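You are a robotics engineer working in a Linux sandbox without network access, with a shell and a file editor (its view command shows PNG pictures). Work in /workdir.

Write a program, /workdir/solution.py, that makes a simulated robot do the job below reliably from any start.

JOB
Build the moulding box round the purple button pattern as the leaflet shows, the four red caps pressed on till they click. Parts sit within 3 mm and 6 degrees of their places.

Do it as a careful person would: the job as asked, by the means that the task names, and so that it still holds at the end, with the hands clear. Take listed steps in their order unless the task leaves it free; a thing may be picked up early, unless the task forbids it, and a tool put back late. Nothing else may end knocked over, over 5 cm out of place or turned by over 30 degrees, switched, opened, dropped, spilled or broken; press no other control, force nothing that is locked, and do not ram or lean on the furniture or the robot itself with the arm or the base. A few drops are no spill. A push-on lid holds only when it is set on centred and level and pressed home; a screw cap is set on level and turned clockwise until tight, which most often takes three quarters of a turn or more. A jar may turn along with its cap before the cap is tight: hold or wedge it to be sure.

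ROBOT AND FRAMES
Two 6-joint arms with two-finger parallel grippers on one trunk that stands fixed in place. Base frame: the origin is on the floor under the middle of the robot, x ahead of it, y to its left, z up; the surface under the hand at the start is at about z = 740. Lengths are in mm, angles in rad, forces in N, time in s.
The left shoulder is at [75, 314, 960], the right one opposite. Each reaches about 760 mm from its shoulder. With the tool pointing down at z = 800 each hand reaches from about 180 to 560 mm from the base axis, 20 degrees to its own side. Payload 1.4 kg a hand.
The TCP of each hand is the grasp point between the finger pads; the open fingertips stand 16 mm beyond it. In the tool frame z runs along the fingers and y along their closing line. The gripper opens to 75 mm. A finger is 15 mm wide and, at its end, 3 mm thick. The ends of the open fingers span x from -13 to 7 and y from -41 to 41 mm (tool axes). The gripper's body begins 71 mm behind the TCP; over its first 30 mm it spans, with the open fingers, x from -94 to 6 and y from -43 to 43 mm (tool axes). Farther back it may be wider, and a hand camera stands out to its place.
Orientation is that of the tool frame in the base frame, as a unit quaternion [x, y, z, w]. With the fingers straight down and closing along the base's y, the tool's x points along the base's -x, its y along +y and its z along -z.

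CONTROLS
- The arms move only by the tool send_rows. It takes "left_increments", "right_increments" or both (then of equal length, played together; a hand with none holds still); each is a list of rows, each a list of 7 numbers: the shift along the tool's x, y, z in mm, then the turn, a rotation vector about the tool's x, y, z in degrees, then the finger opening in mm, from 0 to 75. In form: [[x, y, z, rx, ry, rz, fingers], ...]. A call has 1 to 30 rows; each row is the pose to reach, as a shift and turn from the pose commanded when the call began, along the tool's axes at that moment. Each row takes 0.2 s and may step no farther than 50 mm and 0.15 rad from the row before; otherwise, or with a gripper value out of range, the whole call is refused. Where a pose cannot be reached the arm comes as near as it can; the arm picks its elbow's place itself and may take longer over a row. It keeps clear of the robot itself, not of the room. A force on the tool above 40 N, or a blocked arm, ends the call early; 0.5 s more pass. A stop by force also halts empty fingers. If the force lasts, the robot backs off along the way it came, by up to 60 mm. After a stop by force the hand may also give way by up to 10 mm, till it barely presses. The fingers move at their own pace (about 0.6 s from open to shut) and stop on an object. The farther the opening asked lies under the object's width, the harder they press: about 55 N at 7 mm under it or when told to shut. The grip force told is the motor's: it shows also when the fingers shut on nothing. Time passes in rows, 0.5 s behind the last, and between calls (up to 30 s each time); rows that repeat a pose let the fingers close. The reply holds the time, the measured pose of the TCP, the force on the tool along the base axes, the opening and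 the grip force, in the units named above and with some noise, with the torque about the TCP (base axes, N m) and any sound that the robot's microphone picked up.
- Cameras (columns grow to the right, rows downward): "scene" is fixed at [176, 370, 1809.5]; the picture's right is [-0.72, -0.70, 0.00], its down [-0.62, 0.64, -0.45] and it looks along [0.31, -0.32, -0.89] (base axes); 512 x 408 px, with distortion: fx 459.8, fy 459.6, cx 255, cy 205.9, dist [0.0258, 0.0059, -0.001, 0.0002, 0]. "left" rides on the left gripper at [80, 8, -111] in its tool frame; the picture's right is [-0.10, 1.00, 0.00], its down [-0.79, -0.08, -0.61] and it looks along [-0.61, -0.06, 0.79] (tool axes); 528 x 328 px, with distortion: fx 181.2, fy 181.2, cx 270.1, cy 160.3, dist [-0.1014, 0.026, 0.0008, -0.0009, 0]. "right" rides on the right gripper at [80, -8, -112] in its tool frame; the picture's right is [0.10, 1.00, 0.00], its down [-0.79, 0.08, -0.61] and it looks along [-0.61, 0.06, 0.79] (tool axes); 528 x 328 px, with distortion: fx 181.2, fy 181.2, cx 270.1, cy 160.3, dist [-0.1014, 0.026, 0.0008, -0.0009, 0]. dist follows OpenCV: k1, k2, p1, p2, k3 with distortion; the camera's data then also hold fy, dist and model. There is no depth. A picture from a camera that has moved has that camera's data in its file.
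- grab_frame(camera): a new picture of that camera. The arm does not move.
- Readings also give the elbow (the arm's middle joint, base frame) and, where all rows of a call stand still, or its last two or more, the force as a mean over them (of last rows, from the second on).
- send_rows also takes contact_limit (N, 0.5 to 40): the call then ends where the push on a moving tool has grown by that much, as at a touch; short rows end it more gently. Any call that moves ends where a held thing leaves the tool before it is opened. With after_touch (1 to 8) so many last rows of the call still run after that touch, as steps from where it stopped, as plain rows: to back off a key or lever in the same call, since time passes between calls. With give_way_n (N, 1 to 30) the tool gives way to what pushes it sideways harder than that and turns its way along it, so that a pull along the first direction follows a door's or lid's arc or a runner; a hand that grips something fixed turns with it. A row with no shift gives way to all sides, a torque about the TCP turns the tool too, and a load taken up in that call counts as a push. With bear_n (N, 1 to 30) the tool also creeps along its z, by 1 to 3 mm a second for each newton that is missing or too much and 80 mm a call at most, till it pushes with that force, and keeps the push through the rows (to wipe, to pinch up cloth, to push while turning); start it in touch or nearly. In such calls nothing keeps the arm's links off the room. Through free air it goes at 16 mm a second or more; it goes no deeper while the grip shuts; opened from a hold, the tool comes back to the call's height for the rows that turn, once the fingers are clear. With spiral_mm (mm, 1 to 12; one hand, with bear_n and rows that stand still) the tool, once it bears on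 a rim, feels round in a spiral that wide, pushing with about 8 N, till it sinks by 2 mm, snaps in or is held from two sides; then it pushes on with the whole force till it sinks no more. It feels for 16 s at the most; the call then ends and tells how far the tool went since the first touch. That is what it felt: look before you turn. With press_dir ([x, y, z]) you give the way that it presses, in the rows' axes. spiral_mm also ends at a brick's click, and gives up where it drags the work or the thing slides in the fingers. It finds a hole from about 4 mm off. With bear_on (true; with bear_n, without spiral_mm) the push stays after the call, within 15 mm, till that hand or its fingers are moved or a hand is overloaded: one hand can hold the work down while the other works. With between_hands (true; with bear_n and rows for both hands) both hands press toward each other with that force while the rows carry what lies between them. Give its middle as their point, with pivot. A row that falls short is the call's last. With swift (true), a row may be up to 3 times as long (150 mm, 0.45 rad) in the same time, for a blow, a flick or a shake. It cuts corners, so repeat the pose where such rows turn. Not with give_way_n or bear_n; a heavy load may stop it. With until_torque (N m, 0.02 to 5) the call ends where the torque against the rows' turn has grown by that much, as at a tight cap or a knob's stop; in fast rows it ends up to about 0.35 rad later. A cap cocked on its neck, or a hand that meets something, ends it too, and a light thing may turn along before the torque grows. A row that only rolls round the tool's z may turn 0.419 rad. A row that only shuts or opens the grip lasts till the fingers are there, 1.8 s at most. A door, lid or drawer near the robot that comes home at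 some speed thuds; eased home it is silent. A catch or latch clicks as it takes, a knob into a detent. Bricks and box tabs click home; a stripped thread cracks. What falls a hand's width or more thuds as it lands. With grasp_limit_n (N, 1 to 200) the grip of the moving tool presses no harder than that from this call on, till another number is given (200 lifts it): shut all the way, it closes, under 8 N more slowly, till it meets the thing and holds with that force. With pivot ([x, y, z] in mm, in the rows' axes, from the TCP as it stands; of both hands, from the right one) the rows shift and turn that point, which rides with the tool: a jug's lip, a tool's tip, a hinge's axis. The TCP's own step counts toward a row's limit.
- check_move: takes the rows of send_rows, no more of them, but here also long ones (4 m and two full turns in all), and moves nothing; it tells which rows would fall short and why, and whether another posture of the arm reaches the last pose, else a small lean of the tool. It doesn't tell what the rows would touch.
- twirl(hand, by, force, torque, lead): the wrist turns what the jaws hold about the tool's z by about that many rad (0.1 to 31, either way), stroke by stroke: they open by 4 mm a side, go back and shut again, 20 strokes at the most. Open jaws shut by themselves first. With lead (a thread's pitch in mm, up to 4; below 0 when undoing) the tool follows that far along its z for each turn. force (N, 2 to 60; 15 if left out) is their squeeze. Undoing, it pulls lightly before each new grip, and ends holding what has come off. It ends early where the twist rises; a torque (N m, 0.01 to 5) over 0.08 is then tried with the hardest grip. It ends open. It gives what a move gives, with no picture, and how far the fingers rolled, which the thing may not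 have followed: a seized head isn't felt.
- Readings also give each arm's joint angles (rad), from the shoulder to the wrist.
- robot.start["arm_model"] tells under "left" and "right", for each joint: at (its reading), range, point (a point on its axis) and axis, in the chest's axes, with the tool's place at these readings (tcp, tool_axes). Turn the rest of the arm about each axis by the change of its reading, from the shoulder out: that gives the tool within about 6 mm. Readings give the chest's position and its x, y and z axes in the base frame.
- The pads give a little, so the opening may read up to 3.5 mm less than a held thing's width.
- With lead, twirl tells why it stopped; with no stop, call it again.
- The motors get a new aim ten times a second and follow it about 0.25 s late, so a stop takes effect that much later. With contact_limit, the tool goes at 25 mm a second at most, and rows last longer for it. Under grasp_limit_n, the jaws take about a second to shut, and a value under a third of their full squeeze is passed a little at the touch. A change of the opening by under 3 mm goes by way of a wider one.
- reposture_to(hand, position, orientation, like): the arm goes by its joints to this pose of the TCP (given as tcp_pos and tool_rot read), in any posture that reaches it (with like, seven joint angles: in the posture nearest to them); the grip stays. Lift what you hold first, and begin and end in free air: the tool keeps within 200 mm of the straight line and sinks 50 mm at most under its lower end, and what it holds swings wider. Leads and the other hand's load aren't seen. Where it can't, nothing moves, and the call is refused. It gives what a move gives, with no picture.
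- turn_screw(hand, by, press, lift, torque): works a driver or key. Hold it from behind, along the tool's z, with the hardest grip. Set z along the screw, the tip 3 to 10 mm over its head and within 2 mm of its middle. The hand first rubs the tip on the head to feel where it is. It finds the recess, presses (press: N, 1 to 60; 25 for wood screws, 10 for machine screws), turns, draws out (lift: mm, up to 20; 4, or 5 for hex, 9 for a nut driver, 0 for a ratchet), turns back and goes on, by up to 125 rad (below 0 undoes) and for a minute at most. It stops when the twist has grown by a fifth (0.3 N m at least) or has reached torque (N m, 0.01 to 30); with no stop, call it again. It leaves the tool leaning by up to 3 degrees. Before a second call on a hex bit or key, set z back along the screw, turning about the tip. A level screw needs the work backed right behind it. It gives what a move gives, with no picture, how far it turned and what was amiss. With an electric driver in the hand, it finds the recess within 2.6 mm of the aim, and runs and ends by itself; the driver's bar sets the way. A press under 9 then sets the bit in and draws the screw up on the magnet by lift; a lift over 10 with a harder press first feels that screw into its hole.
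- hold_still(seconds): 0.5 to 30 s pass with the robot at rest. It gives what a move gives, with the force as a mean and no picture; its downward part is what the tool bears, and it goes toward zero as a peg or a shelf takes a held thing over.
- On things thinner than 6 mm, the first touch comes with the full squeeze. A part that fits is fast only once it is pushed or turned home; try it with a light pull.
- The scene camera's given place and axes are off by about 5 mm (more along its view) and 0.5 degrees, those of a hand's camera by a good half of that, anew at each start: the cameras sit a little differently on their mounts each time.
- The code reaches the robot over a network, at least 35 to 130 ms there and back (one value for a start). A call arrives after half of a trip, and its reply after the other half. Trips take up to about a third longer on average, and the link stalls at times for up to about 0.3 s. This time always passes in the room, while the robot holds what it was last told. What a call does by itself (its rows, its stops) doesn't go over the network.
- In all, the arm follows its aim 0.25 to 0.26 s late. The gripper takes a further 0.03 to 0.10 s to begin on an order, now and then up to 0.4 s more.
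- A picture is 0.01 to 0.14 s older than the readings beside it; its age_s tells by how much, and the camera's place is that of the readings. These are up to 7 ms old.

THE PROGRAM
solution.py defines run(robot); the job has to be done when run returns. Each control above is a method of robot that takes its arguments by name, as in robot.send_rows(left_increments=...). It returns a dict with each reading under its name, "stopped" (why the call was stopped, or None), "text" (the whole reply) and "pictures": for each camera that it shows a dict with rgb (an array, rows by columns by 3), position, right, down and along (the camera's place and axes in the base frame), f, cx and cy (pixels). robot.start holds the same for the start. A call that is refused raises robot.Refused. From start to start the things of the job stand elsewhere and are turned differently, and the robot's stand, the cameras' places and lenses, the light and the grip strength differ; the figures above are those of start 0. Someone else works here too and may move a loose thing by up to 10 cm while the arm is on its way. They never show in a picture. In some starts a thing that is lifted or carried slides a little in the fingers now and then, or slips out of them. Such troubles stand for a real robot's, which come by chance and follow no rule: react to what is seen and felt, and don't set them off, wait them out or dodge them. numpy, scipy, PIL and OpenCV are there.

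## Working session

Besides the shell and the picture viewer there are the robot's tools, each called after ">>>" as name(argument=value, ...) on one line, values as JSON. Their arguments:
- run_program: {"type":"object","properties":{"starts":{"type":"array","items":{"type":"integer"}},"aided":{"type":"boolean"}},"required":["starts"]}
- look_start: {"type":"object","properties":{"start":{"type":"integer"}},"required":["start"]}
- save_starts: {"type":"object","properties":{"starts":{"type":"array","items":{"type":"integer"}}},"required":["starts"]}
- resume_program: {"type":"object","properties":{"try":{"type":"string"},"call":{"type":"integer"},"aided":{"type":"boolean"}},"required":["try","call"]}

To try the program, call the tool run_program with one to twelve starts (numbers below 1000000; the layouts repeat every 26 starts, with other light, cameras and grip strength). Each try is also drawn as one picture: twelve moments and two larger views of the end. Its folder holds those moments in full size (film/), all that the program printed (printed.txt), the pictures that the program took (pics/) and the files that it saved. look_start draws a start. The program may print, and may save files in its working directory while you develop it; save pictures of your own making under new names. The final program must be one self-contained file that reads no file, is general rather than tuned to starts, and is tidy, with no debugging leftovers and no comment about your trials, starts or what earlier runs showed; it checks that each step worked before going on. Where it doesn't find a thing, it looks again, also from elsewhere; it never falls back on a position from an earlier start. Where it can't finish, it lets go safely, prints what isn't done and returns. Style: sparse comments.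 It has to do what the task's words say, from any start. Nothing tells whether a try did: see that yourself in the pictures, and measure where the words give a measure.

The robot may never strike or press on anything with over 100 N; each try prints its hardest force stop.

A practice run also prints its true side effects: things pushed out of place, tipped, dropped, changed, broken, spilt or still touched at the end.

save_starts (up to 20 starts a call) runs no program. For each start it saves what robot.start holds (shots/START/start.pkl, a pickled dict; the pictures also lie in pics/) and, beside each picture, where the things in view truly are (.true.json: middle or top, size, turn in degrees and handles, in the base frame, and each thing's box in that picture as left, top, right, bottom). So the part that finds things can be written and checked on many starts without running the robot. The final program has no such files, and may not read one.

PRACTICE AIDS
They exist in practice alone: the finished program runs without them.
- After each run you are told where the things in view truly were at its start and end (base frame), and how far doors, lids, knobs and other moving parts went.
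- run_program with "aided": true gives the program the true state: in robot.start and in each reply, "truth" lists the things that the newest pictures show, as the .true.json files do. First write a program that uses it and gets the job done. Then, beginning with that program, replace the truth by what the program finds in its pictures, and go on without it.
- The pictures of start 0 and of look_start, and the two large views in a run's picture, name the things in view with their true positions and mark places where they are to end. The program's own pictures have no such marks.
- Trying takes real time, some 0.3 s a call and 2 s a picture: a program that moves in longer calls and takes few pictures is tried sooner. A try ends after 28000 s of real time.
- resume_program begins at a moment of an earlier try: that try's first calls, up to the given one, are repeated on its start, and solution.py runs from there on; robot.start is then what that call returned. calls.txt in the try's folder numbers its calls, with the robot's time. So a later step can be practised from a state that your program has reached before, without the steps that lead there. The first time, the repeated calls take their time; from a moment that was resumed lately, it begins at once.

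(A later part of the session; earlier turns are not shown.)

View /workdir/w/a.png

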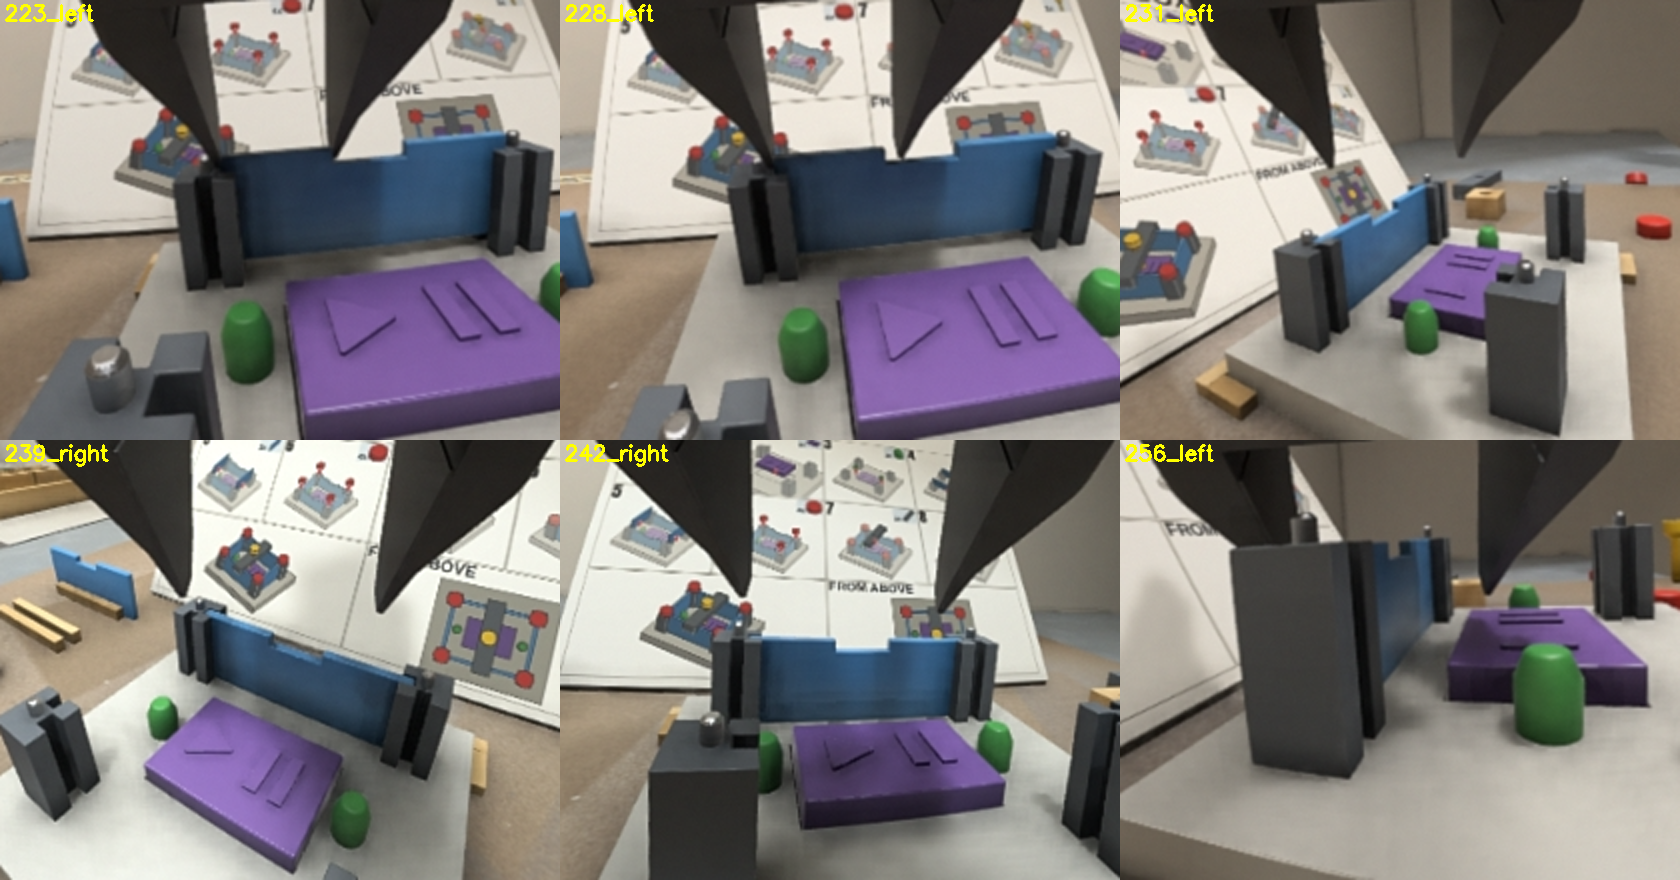

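```bash
cd /workdir && diff -r src w/src_048 && echo same; cat src/5_bench.py src/7_cell.py
```

```text
same


# ---------------------------------------------------------------- the bench

class Part:
    """A part's pose, the pictures that have shown it there, and whether that is enough to grasp it by."""

    def __init__(self, kind, pose=None, fell=False):
        self.kind, self.fell, self.seat, self.relief = kind, fell, None, ()
        self.leniency = 0.0  # mm of their usual room that the fingers may do without to get at it
        self.put(pose)

    def put(self, pose):
        self.pose, self.sightings, self.sure = pose, [], False

    @property
    def middle(self):
        return apply(self.pose, self.kind.middle)

    @property
    def upright(self):
        return self.pose[2, 2] > 0.8

    def body(self, marked=False):
        return Body(self.kind.shape, self.pose, marked)

    def edge_on(self, eyes):
        """How nearly a wall shows these eyes only its edge, which doesn't tell its height: 0 to 1."""
        return (self.kind.name in RACKS) * np.maximum(1 - np.abs(unit(eyes - self.middle) @ self.pose[:3, 1]) / 0.55, 0)


def varied(kind, pose, nudges):
    """The pose nudged about the part's middle in several ways."""
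    motions = np.tile(np.eye(4), (len(nudges), 1, 1))
    middle = apply(pose, kind.middle)
    motions[:, :3, :3] = Rotation.from_rotvec(nudges[:, 3:]).as_matrix()
    motions[:, :3, 3] = middle + nudges[:, :3] - motions[:, :3, :3] @ middle
    return motions @ pose


def dropped(kind, poses, ground):
    poses = poses.copy()
    poses[..., 2, 3] += ground.lift(placed(poses, kind.points))
    return poses


def settled(kind, pose, ground):
    """The pose in which the part comes to rest if it may tip but not slide."""
    a = np.arange(16) * math.pi / 8
    tips = np.vstack([np.zeros(6), np.c_[np.zeros((16, 3)), np.cos(a), np.sin(a), 0 * a]])
    for degrees in (5, 2, 0.7):
        for _ in range(9):
            options = dropped(kind, varied(kind, pose, tips * math.radians(degrees)), ground)
            best = np.argmin(options[:, 2, :3] @ kind.middle + options[:, 2, 3] + 0.01 * tips.any(1))
            pose = options[best]
            if best == 0:
                break
    up = pose[:3, np.abs(pose[2, :3]).argmax()]
    if angle(up, Z * up[2]) < 1.3:
        pose = dropped(kind, varied(kind, pose, np.r_[0, 0, 0, rotvec(swing(up, Z * up[2]))][None])[0], ground)
    return pose


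def racked(kind, pose):
    """The pose squared up in the rack that the part stands in; None if it stands in none."""
    for (x, _), spin in itertools.product(RAILS, kind.spins) if kind.name in RACKS else ():
        rack = frame((x, np.clip(pose[1, 3], RACK_Y - 95, RACK_Y + 95), 0), turn(Z, 90)) @ spin
        if norm(gap(pose, rack)[:3]) < 5 and norm(gap(pose, rack)[3:]) < 0.2:
            return rack
    return None


def over_base(place, margin=0):
    return bool((np.abs(place[:2]) < np.add((85, 100), margin)).all())


def find_base(picture):
    """A rough frame of the base in the robot's, from the colours of the plate, the racked walls and the board."""
    light, board = picture.features[..., 0], picture.coloured("board")
    blue = np.clip((np.median(picture.warm) - picture.warm - 0.25) * 3, 0, 1)
    white = np.clip((light - cv2.GaussianBlur(light, (0, 0), 25)) * 4, -1, 1)
    around = [(x, y, 0) for x in range(-180, 120, 30) for y in range(-350, 351, 50) if abs(x) > 100 or abs(y) > 110]
    clues = [(blue, 3.0, [(x, RACK_Y + y, 38) for x, _ in RAILS for y in range(-40, 41, 16)]),
             (white, 1.0, [(x, y, PLATE) for x in range(-75, 76, 25) for y in range(-90, 91, 30)]),
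             (-white, 0.7, [(x, y, 55) for x, y in POSTS]), (board, 1.0, around)]
    places = np.array(list(itertools.product(range(360, 760, 10), range(-300, 301, 10), [BENCH_LEVEL])))
    images = [cv2.GaussianBlur(image, (0, 0), 2) for image, _, _ in clues]
    options = []
    for degrees in range(-24, 25, 6):
        score = np.full(len(places), -abs(degrees) / 200)
        for image, (_, weight, points) in zip(images, clues):
            uv = picture.pixels(places[:, None] + np.array(points) @ turn(Z, degrees).T)
            score += weight * (sample(image, uv) * picture.inside(uv)).mean(1)
        options.append((score.max(), degrees, score.argmax()))
    _, degrees, best = max(options)
    return frame(places[best], turn(Z, degrees))


class Bench:
    """What is known of the things on the bench."""

    def __init__(self):
        counts = {"pattern": 1, "cone": 2, "cap": 4, "bridge": 1, "pin": 1}
        self.parts = [Part(KINDS[name]) for name, count in counts.items() for _ in range(count)]
        self.parts += [Part(KINDS[name], frame((x, RACK_Y, 0), turn(Z, 90))) for name in RACKS for x in RACKS[name]]
        self.fixture = Ground([Body(BOARD), Body(BASE)])

    def standing(self, *skip):
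        return [part for part in self.parts if part.pose is not None and part not in skip]

    def bodies(self, *skip):
        return [Body(BOARD), Body(BASE)] + [part.body() for part in self.standing(*skip)]

    def ground(self, *skip):
        return Ground([Body(HALO, part.pose) if part.kind.name == "pin" and part.upright else part.body()
                       for part in self.standing(*skip)], self.fixture)

    def register(self, picture, spread, base_only=False):
        """Fit the picture's camera to the board and the base."""
        bodies = self.bodies()
        bodies[0].marked, bodies[1].marked = not base_only, True
        doubt = 180 * math.sqrt(spread[3:, 3:].trace() + spread[:3, :3].trace() / max(picture.pose[2, 3], 150) ** 2)
        doubt *= picture.focal[0] / 180
        searches = (WIDE, NARROW) if doubt > 6 else (NARROW,) if doubt > 2.5 else ()
        return Fit([(picture, bodies, picture.robot)], picture.pose[:3, 3], spread, (4, 3, 2)[not searches:], searches)

    def white_balance(self, picture, before):
        """Gains that give the board its known colour, if enough of it shows."""
        uv = picture.grid(16).reshape(-1, 2)
        _, body, stuff, _ = cast(picture.pose[:3, 3], picture.rays(uv), self.bodies() + picture.robot)
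        seen = sample(picture.raw, uv)[(body >= 0) & (stuff == STUFF.index("board"))]
        seen = seen[(seen.max(1) < 250) & (seen.min(1) > 25)]
        if len(seen) < 25:
            return before
        gains = np.array(COLOURS["board"]) / np.median(seen / seen.sum(1, keepdims=True), axis=0)
        return gains / gains.mean()

    def patches(self, part, place, pictures):
        others = self.bodies(part)
        return [Patch(p, part.kind, place, others) for p in pictures if p.inside(p.pixels(place), -10)]

    def shows(self, picture, part):
        """Shares of the part's silhouette in which the picture has its colour, and has not."""
        return sum((patch.tally(part.pose) for patch in self.patches(part, part.middle, [picture])), np.zeros(2))

    def blobs(self, picture, kind):
        """Pixels in the middle of spots of a part's colour that nothing known accounts for."""
        bodies = self.bodies() + picture.robot
        mask = np.uint8(picture.coloured(kind.colour))
        if kind.colour == "grey":
            stuff, light = picture.stuff(bodies), picture.features[..., 0]
            dark = np.uint8(light < cv2.medianBlur(np.uint8(light * 36), 51) / 36 - 0.12)
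            tinted, pale = (cv2.erode(np.uint8(made_of(stuff, *names)), np.ones((7, 7)))
                            for names in (("board", "wood", "blue", "purple"), ("table", "plate")))
            mask = cv2.morphologyEx(mask & (tinted | pale & dark), cv2.MORPH_OPEN, np.ones((3, 3)))
        _, labels, stats, _ = cv2.connectedComponentsWithStats(mask)
        for label in 1 + np.argsort(-stats[1:, 4])[:40]:
            uv = RNG.permutation(np.argwhere(labels == label))[:50, ::-1].astype(float)
            eye, rays = picture.pose[:3, 3], picture.rays(uv)
            depth, body, stuff, _ = cast(eye, rays, bodies)
            new = (body >= 0) & ~made_of(stuff, kind.colour, "paper", "finger")
            if new.mean() > 0.3:
                behind = np.median(eye + rays[new] * depth[new, None], axis=0)
                area = stats[label, 4] * new.mean() / np.linalg.norm(picture.slopes(behind), 2) ** 2
                if area > 0.2 * kind.radius ** 2 and behind[0] < 300 and abs(behind[1]) < 600:
                    yield uv[new].mean(0), min(max(behind[2], 0), PLATE)

    def guesses(self, part, picture, uv, level, pictures):
        """The resting poses near a spot that match the silhouettes in all pictures, best first."""
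        kind, ground, options = part.kind, self.ground(part), []
        steady = kind.name in ("pattern", "bridge") and not part.fell
        for rest in kind.rests[:1] if steady else kind.rests:
            height = -((kind.points - kind.middle) @ rest[2]).min()
            place = picture.on_level(uv, level + height)
            patches = self.patches(part, place, pictures)
            if not patches:
                continue
            spins = [0] if kind.round and abs(rest[2, 2]) > 0.9 else range(0, 360 if kind.round else 180, 15)
            atop = picture.on_level(uv, POST + height)
            poses = np.array([frame(at, turn(Z, a) @ rest) @ frame(-kind.middle)
                              for at in [place] + [atop] * over_base(atop) for a in spins])
            for rounds in range(7):
                poses = dropped(kind, poses, ground)
                poses = poses[np.argsort(-sum(patch.scores(poses) for patch in patches))[:3]]
                if rounds in (2, 4):
                    poses = np.array([settled(kind, pose, ground) for pose in poses])
                sigma = np.array([1, 1, 0, 0, 0, 0.7 / kind.radius]) * kind.radius / 3 * 0.6 ** rounds
                poses = np.vstack([varied(kind, pose, np.vstack([np.zeros(6), RNG.normal(size=(14, 6)) * sigma]))
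                                   for pose in poses])
            pose = settled(kind, poses[0], ground)
            tallies = np.array([patch.tally(pose) for patch in patches])
            matches = tallies[:, 0].max() > 0.2 and tallies[:, 0].sum() > 2.5 * tallies[:, 1].sum()
            score = sum(patch.scores(pose[None])[0] for patch in patches)
            options.append((matches * max(score, 0) * (1.15 if rest[2, 2] > 0.9 else 1), len(options), pose))
        best = max(options, default=[0])[0]
        poses = [pose for score, k, pose in sorted(options, reverse=True) if best > 0 and (score > 0.7 * best or k == 0)]
        lying = [pose for pose in poses if kind.round and abs(pose[2, 2]) < 0.5][:1]
        return poses + [settled(kind, varied(kind, pose, math.pi * np.eye(6)[5:])[0], ground) for pose in lying]

    def discover(self, pictures):
        """Look in these pictures for the parts whose places aren't known."""
        found, pictures = {}, list(filter(None, pictures))
        for picture, kind in itertools.product(pictures, KINDS.values()):
            missing = [part for part in self.parts if part.kind is kind and part.pose is None]
            for uv, level in self.blobs(picture, kind) if missing else ():
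                poses = self.guesses(missing[0], picture, uv, level, pictures)
                if poses:
                    part = missing.pop(0)
                    part.put(poses[0])
                    found[part] = poses
                    note('found', kind.name, part.middle, angle(poses[0][:3, 2], Z))  #dbg
                    if not missing:
                        break
        for part, poses in found.items():
            self.identify(part, poses, pictures)

    def sighting(self, part, picture):
        """A picture with all else that stands in it."""
        return picture, self.bodies(part) + picture.robot

    def measure(self, part, sightings, spread, searches=()):
        """Fit the part's edges; its pose is taken over if they agree."""
        fit = Fit([(picture, [part.body(True)], others) for picture, others in sightings], part.middle, spread,
                  (4, 3, 2), searches)
        if fit.quality > 0.5:
            before, part.pose = part.pose, fit.motion @ part.pose
            if part.kind.round:
                part.pose[:3, :3] = swing(before[:3, 2], part.pose[:3, 2]) @ before[:3, :3]
        return fit

    def measure_resting(self, part, sightings, doubt, searches=()):
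        """Fit a loose part in a pose in which it can rest."""
        rack = racked(part.kind, part.pose)
        if rack is not None:
            part.pose = rack
            return self.measure(part, sightings, spread_of((0.8, 1.5 * doubt, 0.3), (0.3, 1, 0.6)), searches)
        fit = self.measure(part, sightings, spread_of((doubt, doubt, 0.6), (2, 2, 2 * doubt)), searches)
        rest = settled(part.kind, part.pose, self.ground(part))
        if fit.quality > 0.5 and angle(rest[:3, 2], part.pose[:3, 2]) < 5 and abs(rest[2, 3] - part.pose[2, 3]) < 3:
            part.pose, level = rest, np.abs(rest[2, :3]).max() > 0.9999
            fit = self.measure(part, sightings, spread_of((2, 2, 0.15 if level else 0.6), (0.3, 0.3, 3) if level else 2))
        return fit

    def identify(self, part, poses, pictures):
        """Of some guesses at a part's pose, take the one whose edges show best in the pictures."""
        part.put(poses[0])
        part.relief = ()
        sightings = [self.sighting(part, p) for p in pictures if p.fitted and p.inside(p.pixels(part.middle), -10)]
        sightings = sorted(sightings, key=lambda s: len(Edges(s[0], [part.body(True)] + s[1]).uv))[-3:]
        options = []
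        stages = [(3, (), True), (6, (WIDE, NARROW), True), (3, (NARROW, NARROW), False), (9, (WIDE, NARROW), True),
                  (8, (WIDE, NARROW), False)]
        for doubt, searches, resting in stages if len(sightings) > 1 else stages[:2 * len(sightings)]:
            for rank, pose in enumerate(poses):
                part.pose = pose
                if resting:
                    fit, odd = self.measure_resting(part, sightings, doubt, searches), 0.0
                else:
                    fit = self.measure(part, sightings, spread_of(doubt, 15), searches)
                    lifts = [ground.lift(apply(part.pose, part.kind.points)) for ground in (self.fixture, self.ground(part))]
                    odd = 0.07 + 0.04 * max(lifts[0], -lifts[1], min(lifts[1], 2))
                showing = [s for s, share in zip(sightings, fit.shares) if share > 0.55]
                merit = fit.closeness * bool(showing) - 0.01 * (rank + doubt) - 0.08 * (part.pose[2, 2] < 0.7) - odd
                options.append((merit, len(options), part.pose, showing))
                note('  identify', part.kind.name, doubt, merit, np.array(fit.shares), part.middle, angle(part.pose[:3, 2], Z))  #dbg
            if max(options)[0] > 0.62:
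                break
        part.put(poses[0])
        if options and max(options)[0] > 0.35:
            merit, _, part.pose, part.sightings = max(options)
            part.sure = len(part.sightings) > 1 and merit > 0.55 and part.upright
        elif options and part.kind.colour == "grey" and max(self.shows(p, part)[0] for p in pictures) < 0.35:
            part.put(None)  # a shadow

    def read_relief(self, part, picture):
        """Turn the pattern end for end if its relief says so. One that has fallen and shows none lies face down."""
        if part.kind.name != "pattern" or abs(part.pose[2, 2]) < 0.8:
            return
        over = frame(2 * part.kind.middle, turn(X, 180))
        pose = part.pose if part.pose[2, 2] > 0 else part.pose @ over
        part.relief = np.r_[part.relief, relief_evidence(picture, pose)]
        note('relief', part.relief.sum(), len(part.relief), part.relief[-7:])  #dbg
        if part.fell and len(part.relief) > 9 and abs(part.relief.mean()) < 0.035:
            pose = pose @ over
        elif part.relief.sum() < 0:
            pose, part.relief = pose @ frame(R=turn(Z, 180)), -part.relief
        part.pose = pose

    def locate(self, part, picture, doubt=5.0):
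        """Measure a part anew, with the earlier pictures unless it has shifted since. False if it isn't there."""
        before, sighting, options = part.pose, self.sighting(part, picture), []
        for earlier, searches in [(part.sightings[-2:], ())] + [([], (WIDE, NARROW)[doubt < 3:])] * 3:
            part.pose = before
            share = self.measure_resting(part, earlier + [sighting], doubt, searches).shares[-1]
            options.append((share + 0.15 * (not searches), len(options), part.pose, earlier + [sighting]))
            note('locate', part.kind.name, len(earlier), share, deg(gap(part.pose, before)), part.middle, angle(part.pose[:3, 2], Z))  #dbg
            if max(options)[0] > 0.85:
                break
        if max(options)[0] > 0.68:
            part.pose, part.sightings = max(options)[2:]
            self.read_relief(part, picture)
            return True
        part.pose = before
        pro, con = self.shows(picture, part)
        note('  colour', pro, con)  #dbg
        return bool(part.sightings) and con < max(0.15, pro / 2)

    def gone(self, part, pictures):
        pro, con = np.mean([self.shows(picture, part) for picture in pictures], axis=0)
        return con > 0.4 and con > 2 * pro

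    def review(self, picture):
        """Check the loose parts nearby against a new picture, and look in it for those that have been moved."""
        for part in self.standing():
            if part.seat is None and norm(part.middle - picture.pose[:3, 3]) < 400 and self.gone(part, [picture]):
                note('gone', part.kind.name, part.middle)  #dbg
                part.put(None)
        self.discover([picture])

    def reconsider(self, part, pictures):
        """Take a part's pose afresh from close pictures of the place where it was, unless that is hidden in them."""
        if part.sightings and max(self.shows(picture, part).sum() for picture in pictures) < 0.12:
            return
        place, level = part.middle, apply(part.pose, part.kind.points)[:, 2].min()
        poses = self.guesses(part, pictures[0], pictures[0].pixels(place), level, pictures)
        if not self.gone(part, pictures):
            poses.append(part.pose)
        if poses:
            self.identify(part, poses, pictures)
        else:
            part.put(None)
        self.discover(pictures)


# ---------------------------------------------------------------- looking round

class Cell:
    """The robot at its bench."""

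    SURVEY = {"left": [(-20, 40), (30, 245), (-150, 130), (-120, 310)],
              "right": [(-20, -40), (70, -290), (-150, -120), (-130, -330)]}

    def __init__(self, robot):
        self.robot, self.bench = robot, Bench()
        self.arms = [Arm(robot, side) for side in SIDES]
        self.oriented, self.scene_pose = False, None

    def other(self, arm):
        return self.arms[arm is self.arms[0]]

    def park(self, arm):
        if norm(arm.q - arm.home) > 0.15:
            arm.travel(arm.tool(arm.home), self.bench.ground())
        arm.synced = False  # a stop of the other arm would reset this one's command too

    def move(self, arm, pose, width=None):
        self.park(self.other(arm))
        return arm.travel(pose, self.bench.ground(), width)

    def scene(self):
        return Picture(self.robot.grab_frame(camera="scene")["pictures"]["scene"])

    def overview(self):
        """A picture from the scene camera, fitted to the bench; None while the arms have always hidden too much of it."""
        picture = self.scene()
        picture.robot = [body for arm in self.arms for body in arm.bodies(True)]
        for arm in self.arms:
            if self.scene_pose is None:
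                picture.pose = arm.calibration.stand @ picture.read
                fit = self.bench.register(picture, spread_of(8, 1.5))
                note('scene', fit.quality, fit.count)  #dbg
                if fit.quality > 0.75 and fit.count > 100:
                    self.scene_pose = inverse(fit.motion) @ picture.pose
        if self.scene_pose is None:
            return None
        picture.pose = self.scene_pose
        picture.rebalance(self.bench.white_balance(picture, np.ones(3)))
        return picture

    def orient(self):
        """Find the base in the scene camera's picture, else in the hands'."""
        for arm in self.arms:
            arm.follow(np.linspace(arm.q, arm.home, 10)[1:])
            arm.repose(arm.home)
        scene = self.scene()
        for picture in itertools.chain([scene], map(self.glance, self.arms)):
            picture.pose = inverse(find_base(picture)) @ picture.read
            swivel = np.r_[np.cross(Z, picture.pose[:3, 3]), Z] * 0.05
            spread = spread_of((10, 10, 6), 0.5 if picture is scene else 4) + np.outer(swivel, swivel)
            fit = self.bench.register(picture, spread)
            if fit.quality > 0.45:
                break
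        else:
            raise Trouble("the base was not found")
        for arm in self.arms:
            arm.calibration.stand = inverse(fit.motion) @ picture.pose @ inverse(picture.read)
        self.oriented = True

    def glance(self, arm):
        """A hand camera's picture of the bench from high up, before anything is known."""
        arm.follow(np.linspace(arm.q, arm.posture((400, 190, 1030), -15, 30), 16)[1:])
        return arm.shoot()

    def look(self, arm, touching=False):
        """A picture from the hand, fitted to the bench. With the hand free it also improves the arm's calibration."""
        picture = arm.shoot()
        picture.pose, spread = arm.calibration.expect(arm.q, arm.way)
        picture.robot = arm.bodies()
        at_base = over_base(arm.tool()[:3, 3], 5) and arm.tool()[2, 3] < 180
        fit = self.bench.register(picture, spread + touching * spread_of(1.2, 0.5), at_base)
        picture.fitted = fit.quality > 0.55 and fit.count > 30
        if not picture.fitted:
            note('  unfitted', fit.quality, fit.count)  #dbg
            fit = self.bench.register(picture, spread + spread_of(4, 1.5))
            picture.fitted = fit.quality > 0.65 and fit.count > 50
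            arm.calibration.spread[-6:, -6:] += spread_of(4, 1.5) * (picture.fitted and not touching)
        if picture.fitted:
            correction = inverse(fit.motion)
            if not touching:
                arm.calibration.update(gap(correction @ picture.pose, picture.pose), fit.spread)
            picture.pose, picture.robot = correction @ picture.pose, [body.moved(correction) for body in picture.robot]
            arm.balance = self.bench.white_balance(picture, arm.balance)
            picture.rebalance(arm.balance)
        picture.tool = picture.pose @ inverse(arm.mount)
        note('look', arm.side, 'q', fit.quality, fit.count, deg(fit.nudge), 'sd', deg(np.sqrt(fit.spread.diagonal()))); keep(picture, arm, self.bench)  #dbg
        return picture

    def vantage(self, arm, target, distance, part, unlike):
        """A pose from which the hand's camera sees the target past the fingers, and not as some earlier pictures did."""
        ground, shoulder = self.bench.ground(), apply(arm.calibration.stand, arm.kin.base)
        choices = np.array(list(itertools.product(range(-60, 61, 20), range(-10, 51, 10), range(-90, 91, 45), (1, 1.25, 1.6))))
        sight = unit([-0.33, 0, 0.94])
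        poses = np.array([frame(target, tool_down(heading(target - shoulder) + off, lean, roll))
                          @ frame(-arm.mount[:3, 3] - sight * distance * far) for off, lean, roll, far in choices])
        slack = arm.kin.slack(arm.rough_joints(poses))
        points = placed(poses, arm.points())
        room = ground.clearance(points).min(1)
        cost = np.abs(choices - [0, 10, 0, 1]) @ [0.01, 0.02, 0.025, 2] + np.maximum(0.3 - slack, 0) * 10 + (24 - room) / 4
        cost += 100 * ((slack < 0.12) | (room < 12) | (apply(inverse(arm.calibration.stand), points)[..., 0].min(1) < 120))
        eyes = (poses @ arm.mount)[:, :3, 3]
        line = target + (eyes - target)[:, None] * np.linspace(0.05, 0.6, 40)[:, None]
        cost += 12 * np.clip(1 - self.bench.ground(part).clearance(line).min(1) / 5, 0, 1)
        cost += 10 * part.edge_on(eyes) if part else 0
        for picture in unlike:
            cost += 4 * np.maximum(unit(eyes - target) @ unit(picture.pose[:3, 3] - target) - 0.8, 0) / 0.2
        return poses[cost.argmin()] if cost.min() < 100 else None

    def view(self, arm, target, distance, part=None, width=None, unlike=()):
        """A fitted picture of a place, or None."""
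        pose = self.vantage(arm, np.array(target, float), distance, part, unlike)
        if pose is None:
            return None
        self.move(arm, pose, width)
        picture = self.look(arm)
        return picture if picture.fitted else None

    def survey(self):
        """Calibrate both arms and find the loose parts."""
        pictures = []
        for arm in self.arms:
            for target, width in zip(self.SURVEY[arm.side], (75, 40, 8, 24)):
                picture = self.view(arm, (*target, 10), 300, width=width)
                if picture:
                    arm.fit_fingers(picture, self.bench.bodies())
                    pictures.append(picture)
        self.park(self.arms[1])
        walls = self.bench.standing()
        self.bench.discover(pictures + [self.overview()])
        for wall in walls:
            self.bench.identify(wall, [wall.pose], pictures)

    def nearest_first(self, place):
        return sorted(self.arms, key=lambda arm: norm(apply(arm.calibration.stand, arm.kin.base) - place))

    def study(self, part):
        """Look closely at a part from two sides, to learn how it lies."""
        pictures, distance = [], 150 + part.kind.radius
        note('STUDY', part.kind.name, part.middle)  #dbg
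        for arm, farther in itertools.product(self.nearest_first(part.middle), (0, 0, 70)):
            if len(pictures) < 2:
                pictures += filter(None, [self.view(arm, part.middle, distance + farther, part, 75, pictures)])
        if pictures:
            self.bench.reconsider(part, pictures)
        part.sure = part.pose is not None

    def views(self, place=None):
        """Pictures of a place, then of the whole bench from above and from ever nearer."""
        for arm in () if place is None else self.nearest_first(place):
            yield self.view(arm, np.r_[place[:2] + RNG.normal(size=2) * 8, 10], 200, width=75)
        for arm in self.arms:
            self.park(arm)
        yield self.overview()
        for distance, arm in itertools.product((280, 220, 180), self.arms):
            for target in self.SURVEY[arm.side]:
                yield self.view(arm, np.r_[target + RNG.normal(size=2) * 40, 10], distance, width=75)

    def search(self, part, place=None):
        """Look for a missing part until it shows, and bears a close look."""
        for picture in self.views(place):
            self.bench.discover([picture])
            if part.pose is not None:
                self.study(part)
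            if part.pose is not None:
                return
```

```bash
cd /workdir && cat src/4_vision.py; cat runs/048_start534/pics/228_left.json; ls runs/048_start534/pics | head -12
```

```text
# ---------------------------------------------------------------- pictures

CHROMA_TESTS = {
    "red": lambda warm, tint: (tint > 0.5) & (warm > 1.1),
    "green": lambda warm, tint: (tint < -0.45) & (warm < 0.75),
    "yellow": lambda warm, tint: (warm - 3 * tint > 1.6) & (warm > 0.75) & (tint < 0.05),
    "blue": lambda warm, tint: (warm < -0.12) & (tint < 0.25) & (tint > -0.4),
    "purple": lambda warm, tint: (tint > 0.3) & (warm < 0.5),
    "grey": lambda warm, tint: (np.abs(warm - 0.06) < 0.25) & (np.abs(tint) < 0.2),
    "board": lambda warm, tint: (np.abs(warm - 0.7) < 0.3) & (np.abs(tint) < 0.2),
}
WIDE, NARROW = (12, 10, 8, 6, 5), (5, 4, 3, 2.5, 2)
RNG = np.random.default_rng(0)


def features(rgb):
    """Log brightness and two chroma channels."""
    rgb = np.asarray(rgb, np.float32)
    r, g, b = rgb[..., 0], rgb[..., 1], rgb[..., 2]
    total = r + g + b + 36
    return np.stack([np.log(total), 6 * (r - g) / total, 6 * (b - (r + g) / 2) / total], -1)


def sample(image, uv):
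    grid = np.asarray(uv, np.float32).reshape(len(uv), -1, 2)
    values = cv2.remap(image, grid, None, cv2.INTER_LINEAR, borderMode=cv2.BORDER_REPLICATE)
    return values.reshape(uv.shape[:-1] + image.shape[2:])


class Picture:
    """One camera frame. Its pose has x to the right, y down and z along the view."""

    def __init__(self, data, balance=(1, 1, 1)):
        self.raw = np.asarray(data["rgb"], np.float32)
        self.rebalance(balance)
        self.size = np.array(self.raw.shape[1::-1])
        self.focal = np.array([data["f"], data.get("fy", data["f"])], float)
        self.centre = np.array([data["cx"], data["cy"]], float)
        self.dist = np.array(data.get("dist", np.zeros(5)), float)
        axes = Rotation.from_matrix(np.array([data["right"], data["down"], data["along"]]).T).as_matrix()
        self.read = frame(data["position"], axes)
        self.pose, self.robot, self.fitted = self.read.copy(), [], False

    def rebalance(self, balance):
        self.rgb = self.raw * np.float32(balance)
        self.features = features(self.rgb)
        chroma = cv2.GaussianBlur(self.features, (0, 0), 0.6)[..., 1:]
        self.warm, self.tint = chroma @ np.float32([0.53, -0.85]), chroma @ np.float32([0.85, 0.53])

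    def coloured(self, colour):
        """1 where the picture has that colour, else 0."""
        return np.float32(CHROMA_TESTS[colour](self.warm, self.tint))

    def grid(self, step):
        u, v = (np.arange(0, n, step) + (step - 1) / 2 for n in self.size)
        return np.stack(np.meshgrid(u, v), -1)

    def stuff(self, bodies, step=4):
        """What the model shows at each pixel; -1 for nothing."""
        uv = self.grid(step)
        _, body, stuff, _ = cast(self.pose[:3, 3], self.rays(uv.reshape(-1, 2)), bodies)
        coarse = np.where(body < 0, -1, stuff).reshape(uv.shape[:2])
        return coarse.repeat(step, 0).repeat(step, 1)[:self.size[1], :self.size[0]]

    def bend(self, xy):
        k1, k2, p1, p2, k3 = self.dist
        x, y = xy[..., 0], xy[..., 1]
        r2 = x * x + y * y
        radial = 1 + r2 * (k1 + r2 * (k2 + r2 * k3))
        return np.stack([x * radial + 2 * p1 * x * y + p2 * (r2 + 2 * x * x),
                         y * radial + 2 * p2 * x * y + p1 * (r2 + 2 * y * y)], -1)

    def pixels(self, points):
        local = apply(inverse(self.pose), points)
        xy = np.clip(local[..., :2] / np.maximum(local[..., 2:], 1.0), -3, 3)
        return np.where(local[..., 2:] > 15, self.bend(xy) * self.focal + self.centre, -1e4)

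    def slopes(self, points):
        """Change of each point's pixel with its position."""
        return np.stack([self.pixels(points + 0.05 * a) - self.pixels(points - 0.05 * a) for a in np.eye(3)], -1) * 10

    def rays(self, uv):
        goal = np.clip((np.asarray(uv, float) - self.centre) / self.focal, -1.8, 1.8)
        xy = goal.copy()
        for _ in range(9):
            xy += (goal - self.bend(xy)) * 0.9
        return unit(np.concatenate([xy, np.ones_like(xy[..., :1])], -1)) @ self.pose[:3, :3].T

    def inside(self, uv, margin=3):
        return ((uv > margin) & (uv < self.size - 1 - margin)).all(-1)

    def on_level(self, uv, z):
        rays, eye = self.rays(uv), self.pose[:3, 3]
        return eye + rays * ((z - eye[2]) / np.minimum(rays[..., 2], -1e-3))[..., None]


def cast(eye, rays, bodies):
    """Distance, body, stuff and normal of each ray's first hit; body -1 where there is none."""
    n = len(rays)
    depth, body, stuff, normal = np.full(n, np.inf), np.full(n, -1), np.zeros(n, int), np.tile(Z, (n, 1))
    for i, b in enumerate(bodies):
        R = b.pose[:3, :3]
        d, which, facing = b.shape.cast((eye - b.pose[:3, 3]) @ R, rays @ R)
        hit = d < depth
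        depth[hit], body[hit], stuff[hit], normal[hit] = d[hit], i, b.shape.stuffs[which[hit]], facing[hit] @ R.T
    return depth, body, stuff, normal


class Edges:
    """Points on the model's visible edges, with the colour step that the picture should show there."""

    def __init__(self, picture, bodies, spacing=3.0):
        eye = picture.pose[:3, 3]
        ends, body, pitch = [], [], []
        for i, b in enumerate(bodies):
            if b.marked:
                lines, owner = b.shape.outline(apply(inverse(b.pose), eye))
                ends.append(apply(b.pose, lines))
                body.append(np.full(len(lines), i))
                pitch.append(np.clip(b.shape.radii[owner] / 50, 0.6, 2.5) * spacing)
        ends, body, pitch = map(np.concatenate, (ends, body, pitch))
        line, share = self.spread(picture, ends, pitch)
        points = ends[line, 0] + (ends[line, 1] - ends[line, 0]) * share[:, None]
        uv = picture.pixels(points)
        keep = picture.inside(uv) & (np.linalg.norm(points - eye, axis=1) > 50)
        keep[keep] = cast(eye, unit(points[keep] - eye), bodies)[0] > np.linalg.norm(points[keep] - eye, axis=1) - 0.6
        line, self.points, self.uv = line[keep], points[keep], uv[keep]
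        self.body = body[line]
        self.slopes = picture.slopes(self.points)
        self.tangent = unit(np.einsum("nij,nj->ni", self.slopes, ends[line, 1] - ends[line, 0]))
        self.normal = self.tangent[:, ::-1] * [1, -1]
        self.describe(picture, bodies)

    @staticmethod
    def spread(picture, ends, pitch):
        """Shares along the lines that lie about evenly spaced in the picture."""
        cuts = np.ceil(np.linalg.norm(ends[:, 1] - ends[:, 0], axis=1) / 25).astype(int)
        line = np.repeat(np.arange(len(ends)), cuts)
        start = (np.arange(len(line)) - np.repeat(np.cumsum(cuts) - cuts, cuts)) / cuts[line]
        a, b = (picture.pixels(ends[line, 0] + (ends[line, 1] - ends[line, 0]) * s[:, None])
                for s in (start, start + 1 / cuts[line]))
        shown = picture.inside(a, -60) & picture.inside(b, -60)
        length = np.where(shown, np.linalg.norm(b - a, axis=1) / pitch[line], 0)
        total = np.cumsum(length)
        marks = np.arange(0.5, total[-1], 1.0) if len(total) else np.zeros(0)
        piece = np.searchsorted(total, marks)
        return line[piece], start[piece] + (1 - (total[piece] - marks) / length[piece]) / cuts[line[piece]]

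    def describe(self, picture, bodies):
        probes = self.uv[:, None] + self.normal[:, None] * np.array([-0.5, 0.5, -1.8, 1.8])[:, None]
        rays = picture.rays(probes.reshape(-1, 2))
        _, body, stuff, normal = cast(picture.pose[:3, 3], rays, bodies)
        red, purple, blue, plate = (stuff == STUFF.index(name) for name in ("red", "purple", "blue", "plate"))
        facing = -(normal * rays).sum(1)
        glare, mirroring, on_plate, sheen = np.reshape([red & (normal[:, 2] > 0.5) & (rays[:, 2] > -0.27),
                                                        purple & (np.abs(normal[:, 2]) < 0.3) & (facing < 0.45),
                                                        plate, blue & (facing < 0.3)], (4, -1, 4))
        glossy = glare.any(1) | mirroring[:, 2:].any(1) & on_plate.any(1)
        self.may_fade = sheen[:, :2].any(1)  # a wall seen at a flat angle mirrors what lies behind it
        shade = np.where(stuff == STUFF.index("paper"), 1, 0.58 + 0.42 * np.clip(normal[:, 2], -0.4, 1))
        look = features(PALETTE[stuff] * shade[:, None]).reshape(-1, 4, 3)
        body, stuff = body.reshape(-1, 4), stuff.reshape(-1, 4)
        self.step = look[:, 1] - look[:, 0]
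        self.contrast = np.linalg.norm(self.step, axis=1)
        plain = np.linalg.norm(look[:, 2:] - look[:, :2], axis=2).max(1) < 0.5 * self.contrast
        on_hand = (stuff[:, :2] == STUFF.index("finger")).all(1)
        certain = (body[:, :2] >= 0).all(1) | (np.linalg.norm(self.step[:, 1:], axis=1) > 0.8)
        self.select(plain & (self.contrast > 0.25) & certain & ~on_hand & ~glossy)

    def select(self, keep):
        for name, value in list(vars(self).items()):
            setattr(self, name, value[keep])

    def motion(self, about):
        """Change of each pixel as the point is nudged about a centre: n x 2 x 6."""
        arm = self.points - about
        return np.concatenate([self.slopes, np.cross(arm[:, None], self.slopes)], -1)

    def across(self, picture, offsets):
        """The picture's colours along each normal."""
        line = self.uv[:, None] + self.normal[:, None] * offsets[:, None]
        return sum(sample(picture.rgb, line + t * self.tangent[:, None]) for t in (-0.7, 0, 0.7)) / 3

    def supported(self, picture):
        """Which points lie on some edge of the picture; glossy faces take on any colour."""
        look = features(self.across(picture, np.arange(-2.5, 2.6, 0.5)))
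        rise = np.linalg.norm(look[:, 4:] - look[:, :-4], axis=2)
        return rise[:, 1:-1].max(1) > np.maximum(rise[:, [0, -1]].max(1), 0.12)

    def find(self, picture, reach):
        """Offsets along the normals to the picture's edges, and whether there is one."""
        s = np.arange(-reach - 2.5, reach + 2.6, 0.5)
        rgb = self.across(picture, s)
        look = features(rgb)
        rise = (look[:, 4:] - look[:, :-4]) @ (self.step / self.contrast[:, None] ** 2)[:, :, None]
        rise = rise[:, 3:-3, 0]
        score = np.minimum(rise, 0.6 + 0.1 * rise) * np.exp(-0.5 * (s[5:-5] / (1.2 * reach)) ** 2)
        rows, k = np.arange(len(rgb)), score.argmax(1)
        found = rise[rows, k] > 0.22
        window = rgb[rows[:, None], k[:, None] + np.arange(11)]
        change = window[:, 8:10].mean(1) - window[:, 1:3].mean(1)
        change -= 0.5 * change.mean(1, keepdims=True)
        slope = np.einsum("nkc,nc->nk", window[:, 2:] - window[:, :-2], unit(change))
        slope = np.maximum(slope - 0.35 * slope[:, 2:7].max(1, keepdims=True), 0) + 1e-9
        bloom = 0.35 * np.clip(look[rows, k + 9, 0] - look[rows, k + 1, 0], -1.6, 1.6)
        return s[k + 5] + slope @ np.arange(-2, 2.1, 0.5) / slope.sum(1) + bloom, found


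def search(picture, edges, about, spread, blurs, hidden, tries=400):
    """The nudge of the edges, within the given covariance, that lays them best on the picture."""
    some = RNG.permutation(len(edges.uv))[:320]
    arm, normal = (edges.points[some] - about).astype(np.float32), edges.normal[some].astype(np.float32)
    step = (edges.step[some] / edges.contrast[some, None] ** 2).astype(np.float32)
    root, view = np.linalg.cholesky(spread + 1e-12 * np.eye(6)), picture.pose[:3, :3]
    draws = RNG.normal(size=(3 * tries, 6))
    draws[0] = 0
    for blur in blurs:
        image = cv2.GaussianBlur(picture.features, (0, 0), blur * 0.7)
        image[hidden] = np.nan
        nudges = draws @ root.T
        R = (view.T @ Rotation.from_rotvec(nudges[:, 3:]).as_matrix()).astype(np.float32)
        t = ((about + nudges[:, :3] - picture.pose[:3, 3]) @ view).astype(np.float32)
        local = arm @ R.transpose(0, 2, 1) + t[:, None]
        uv = picture.bend(local[..., :2] / np.maximum(local[..., 2:], 10)) * np.float32(picture.focal)
        uv += np.float32(picture.centre)
        rise = ((sample(image, uv + normal * blur) - sample(image, uv - normal * blur)) * step).sum(-1)
        rise = np.where(picture.inside(uv, 1) & np.isfinite(rise), np.clip(rise, -0.2, 0.7), 0.12)
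        score = rise.mean(1) - 0.002 * (draws ** 2).sum(1)
        elite = draws[np.argsort(-score)[:tries // 20]]
        jitter = np.cov(elite.T) * 0.5 + 0.002 * np.eye(6)
        parents = elite[(RNG.random(tries) ** 2 * len(elite)).astype(int)]
        draws = np.vstack([elite[:5], parents + RNG.multivariate_normal(np.zeros(6), jitter, tries)])
    return root @ elite[0]


def robust_step(design, offsets, found, information, pull, scale, noise=0.8):
    """Robust least squares with a prior that pulls the step toward pull."""
    step = np.zeros(design.shape[1])
    for width in (2 * scale, 1.4 * scale, scale, scale):
        weight = found / (1 + ((offsets - design @ step) / width) ** 2) ** 2 / noise ** 2
        total = design.T @ (design * weight[:, None]) + information
        step = np.linalg.solve(total, design.T @ (weight * offsets) + information @ pull)
    return step, total, offsets - design @ step


class Fit:
    """The motion that lays bodies' edges on pictures. Each view is (picture, moving bodies, still bodies)."""

    def __init__(self, views, about, spread, reaches=(3, 2), searches=()):
        self.views, self.about, self.nudge, self.spread = views, about, np.zeros(6), spread
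        self.quality, self.closeness, self.count, self.agreeing = 0.0, 0.0, 0, [np.zeros(0, bool)] * len(views)
        for k, blurs in enumerate(searches):
            picture = views[-1][0]
            edges = self.edges(*views[-1], 4)
            if len(edges.uv) >= 12:
                hidden = cv2.dilate(np.uint8(picture.stuff(picture.robot) >= 0), np.ones((7, 7))) > 0
                self.advance(search(picture, edges, about + self.nudge[:3], spread / 8 ** k, blurs, hidden))
        for reach in reaches:
            rows = [self.rows(view, reach) for view in views]
            design, offsets, found = (np.concatenate(column) for column in zip(*rows))
            if len(offsets) < 8:
                return
            step, total, rest = robust_step(design, offsets, found, np.linalg.inv(spread), -self.nudge, 0.4 * reach)
            self.advance(step)
            agreeing = found & (np.abs(rest) < 1)
            self.spread, self.count, self.quality = np.linalg.inv(total), len(offsets), float(agreeing.mean())
            self.closeness = float(np.mean(found * np.exp(-(rest / 0.7) ** 2)))
            self.agreeing = np.split(agreeing, np.cumsum([len(row[1]) for row in rows])[:-1])

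    @property
    def motion(self):
        return pivoted(self.about, self.nudge)

    @property
    def shares(self):
        """For each view, the share of its points that agree with the fit."""
        return [float(points.mean()) if len(points) >= 12 else 0.0 for points in self.agreeing]

    def outline(self):
        """The edge points in the last view, and which of them lie on some edge of its picture."""
        edges = self.edges(*self.views[-1], 2)
        return edges, edges.supported(self.views[-1][0]) if len(edges.uv) >= 12 else np.zeros(len(edges.uv), bool)

    @property
    def support(self):
        return float(self.outline[1].sum() / max(len(self.outline[1]), 1))

    def refutes(self, other):
        """Whether the picture clearly bears out this fit and not the other, where their outlines differ."""
        (edges, supported), (other_edges, other_supported) = self.outline, other.outline
        far = np.linalg.norm(edges.uv[:, None] - other_edges.uv, axis=2) > 2.2
        mine, others = supported[far.all(1)], other_supported[far.all(0) & ~other_edges.may_fade]
        note('  refutes', len(mine), mine.mean() if len(mine) else 0., len(others), others.mean() if len(others) else 0.)  #dbg
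        return min(len(mine), len(others)) >= 10 and mine.mean() > max(others.mean() + 0.35, 0.6)

    def advance(self, step):
        self.nudge = np.r_[self.nudge[:3] + step[:3], rotvec(rotation(step[3:]) @ rotation(self.nudge[3:]))]

    def edges(self, picture, moving, still, spacing):
        return Edges(picture, [body.moved(self.motion) for body in moving] + still, spacing)

    def rows(self, view, reach):
        edges = self.edges(*view, 3 if len(view[1]) > 1 else 2)
        if not len(edges.uv):
            return np.zeros((0, 6)), np.zeros(0), np.zeros(0, bool)
        design = np.einsum("ni,nij->nj", edges.normal, edges.motion(self.about + self.nudge[:3]))
        return design, *edges.find(view[0], reach)


def relief_evidence(picture, pose):
    """How much better each edge of the pattern's relief shows at this pose than turned end for end."""
    ends = np.array([(a, b) for ring in RELIEF for a, b in zip(ring, ring[1:] + ring[:1]) if math.dist(a, b) > 10], float)
    lines = ends[:, :1] + (ends[:, 1:] - ends[:, :1]) * np.linspace(0.15, 0.85, 9)[:, None]
    offsets, normals = np.linspace(-2.5, 2.5, 9), unit(ends[:, 1] - ends[:, 0])[:, ::-1] * [1, -1]
    flat = lines[:, :, None] + normals[:, None, None] * offsets[:, None]
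    contrasts, shown, eye = [], True, picture.pose[:3, 3]
    for sign in (1, -1):
        points = apply(pose, np.concatenate([sign * flat, 17 + 0 * flat[..., :1]], -1))
        middles = points[:, :, 4].reshape(-1, 3)
        clear = np.isinf(cast(eye, unit(middles - eye), picture.robot)[0]) & picture.inside(picture.pixels(middles))
        shown &= clear.reshape(len(ends), -1).mean(1) > 0.7
        light = np.median(sample(picture.features, picture.pixels(points))[..., 0], axis=1)
        contrasts.append(np.sqrt(np.ptp(light - np.outer(light @ offsets, offsets) / (2 * offsets @ offsets), axis=1)))
    return (contrasts[0] - contrasts[1])[shown]


class Patch:
    """The piece of a picture round a place, as evidence for or against a part's silhouette there."""

    CELLS = 72

    def __init__(self, picture, kind, place, others):
        self.picture, self.kind = picture, kind
        eye, middle = picture.pose[:3, 3], picture.pixels(place)
        half = min(np.linalg.norm(picture.slopes(place), 2) * (1.3 * kind.radius + 14), 260)
        self.corner, self.step = middle - half, 2 * half / self.CELLS
        uv = self.corner + self.step * np.stack(np.meshgrid(*[np.arange(self.CELLS)] * 2), -1)
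        rays = picture.rays(uv.reshape(-1, 2))
        depth, body, stuff, _ = cast(eye, rays, others + picture.robot)
        height = eye[2] + rays[:, 2] * np.minimum(depth, 1e4)
        hidden = (depth < norm(place - eye)) & (height > max(place[2] - kind.middle[2] + 2, 2))
        stuff = np.where(body < 0, -1, stuff).reshape(uv.shape[:2])
        vote = 2 * sample(picture.coloured(kind.colour), uv) - 1
        alike = made_of(stuff, kind.colour, "paper")
        if kind.colour == "grey":
            alike |= (stuff < 0) | made_of(stuff, "post", "steel", "plate", "finger", "table")
        doubtful = cv2.dilate(np.uint8(alike), np.ones((3, 3))) > 0
        vote[doubtful] = np.minimum(vote[doubtful], 0)
        for name, darker in (("table", 0.08), ("plate", 0.15), ("paper", 0.2)) if kind.colour == "grey" else ():
            light, pale = sample(picture.features, uv)[..., 0], made_of(stuff, name)
            if pale.any():
                dip = cv2.morphologyEx(np.where(pale, light, np.median(light[pale])), cv2.MORPH_BLACKHAT, np.ones((19, 19)))
                vote[pale] += np.clip((dip[pale] - darker) * 6, -0.5, 0.3)
        vote[(hidden.reshape(vote.shape) & (vote < 0)) | ~picture.inside(uv, 0)] = 0
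        self.vote = np.float32(vote)

    def silhouettes(self, poses):
        outlines = [np.int32(16 * np.clip((self.picture.pixels(placed(poses, s.corners)) - self.corner) / self.step,
                                          -500, 500)) for s in self.kind.shape.solids if s.marked]
        for hulls in zip(*outlines):
            canvas = np.zeros(self.vote.shape, np.uint8)
            for hull in hulls:
                cv2.fillConvexPoly(canvas, cv2.convexHull(hull), 1, cv2.LINE_8, 4)
            yield canvas

    def scores(self, poses):
        return np.array([np.vdot(self.vote, canvas) for canvas in self.silhouettes(poses)])

    def tally(self, pose):
        """Shares of the silhouette that speak for the part and, its blurred rim aside, against it."""
        inside = next(self.silhouettes(pose[None])) > 0
        votes = np.array([self.vote[inside], -cv2.dilate(self.vote, np.ones((3, 3)))[inside]])
        return np.maximum(votes, 0).sum(1) / max(inside.sum(), 1)
{"position": [419.5, -29.0, 885.1], "right": [0.081, 0.9965, 0.0232], "down": [0.1836, -0.0378, 0.9823], "along": [0.9796, -0.0753, -0.1861], "f": 181.2, "cx": 270.1, "cy": 160.3, "fy": 181.2, "dist": [-0.1014, 0.026, 0.0008, -0.0009, 0], "model": "radial", "age_s": 0.052}000_left.json
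000_left.png
000_right.json
000_right.png
000_scene.json
000_scene.png
006_scene.json
006_scene.png
010_left.json
010_left.png
014_left.json
014_left.png
```

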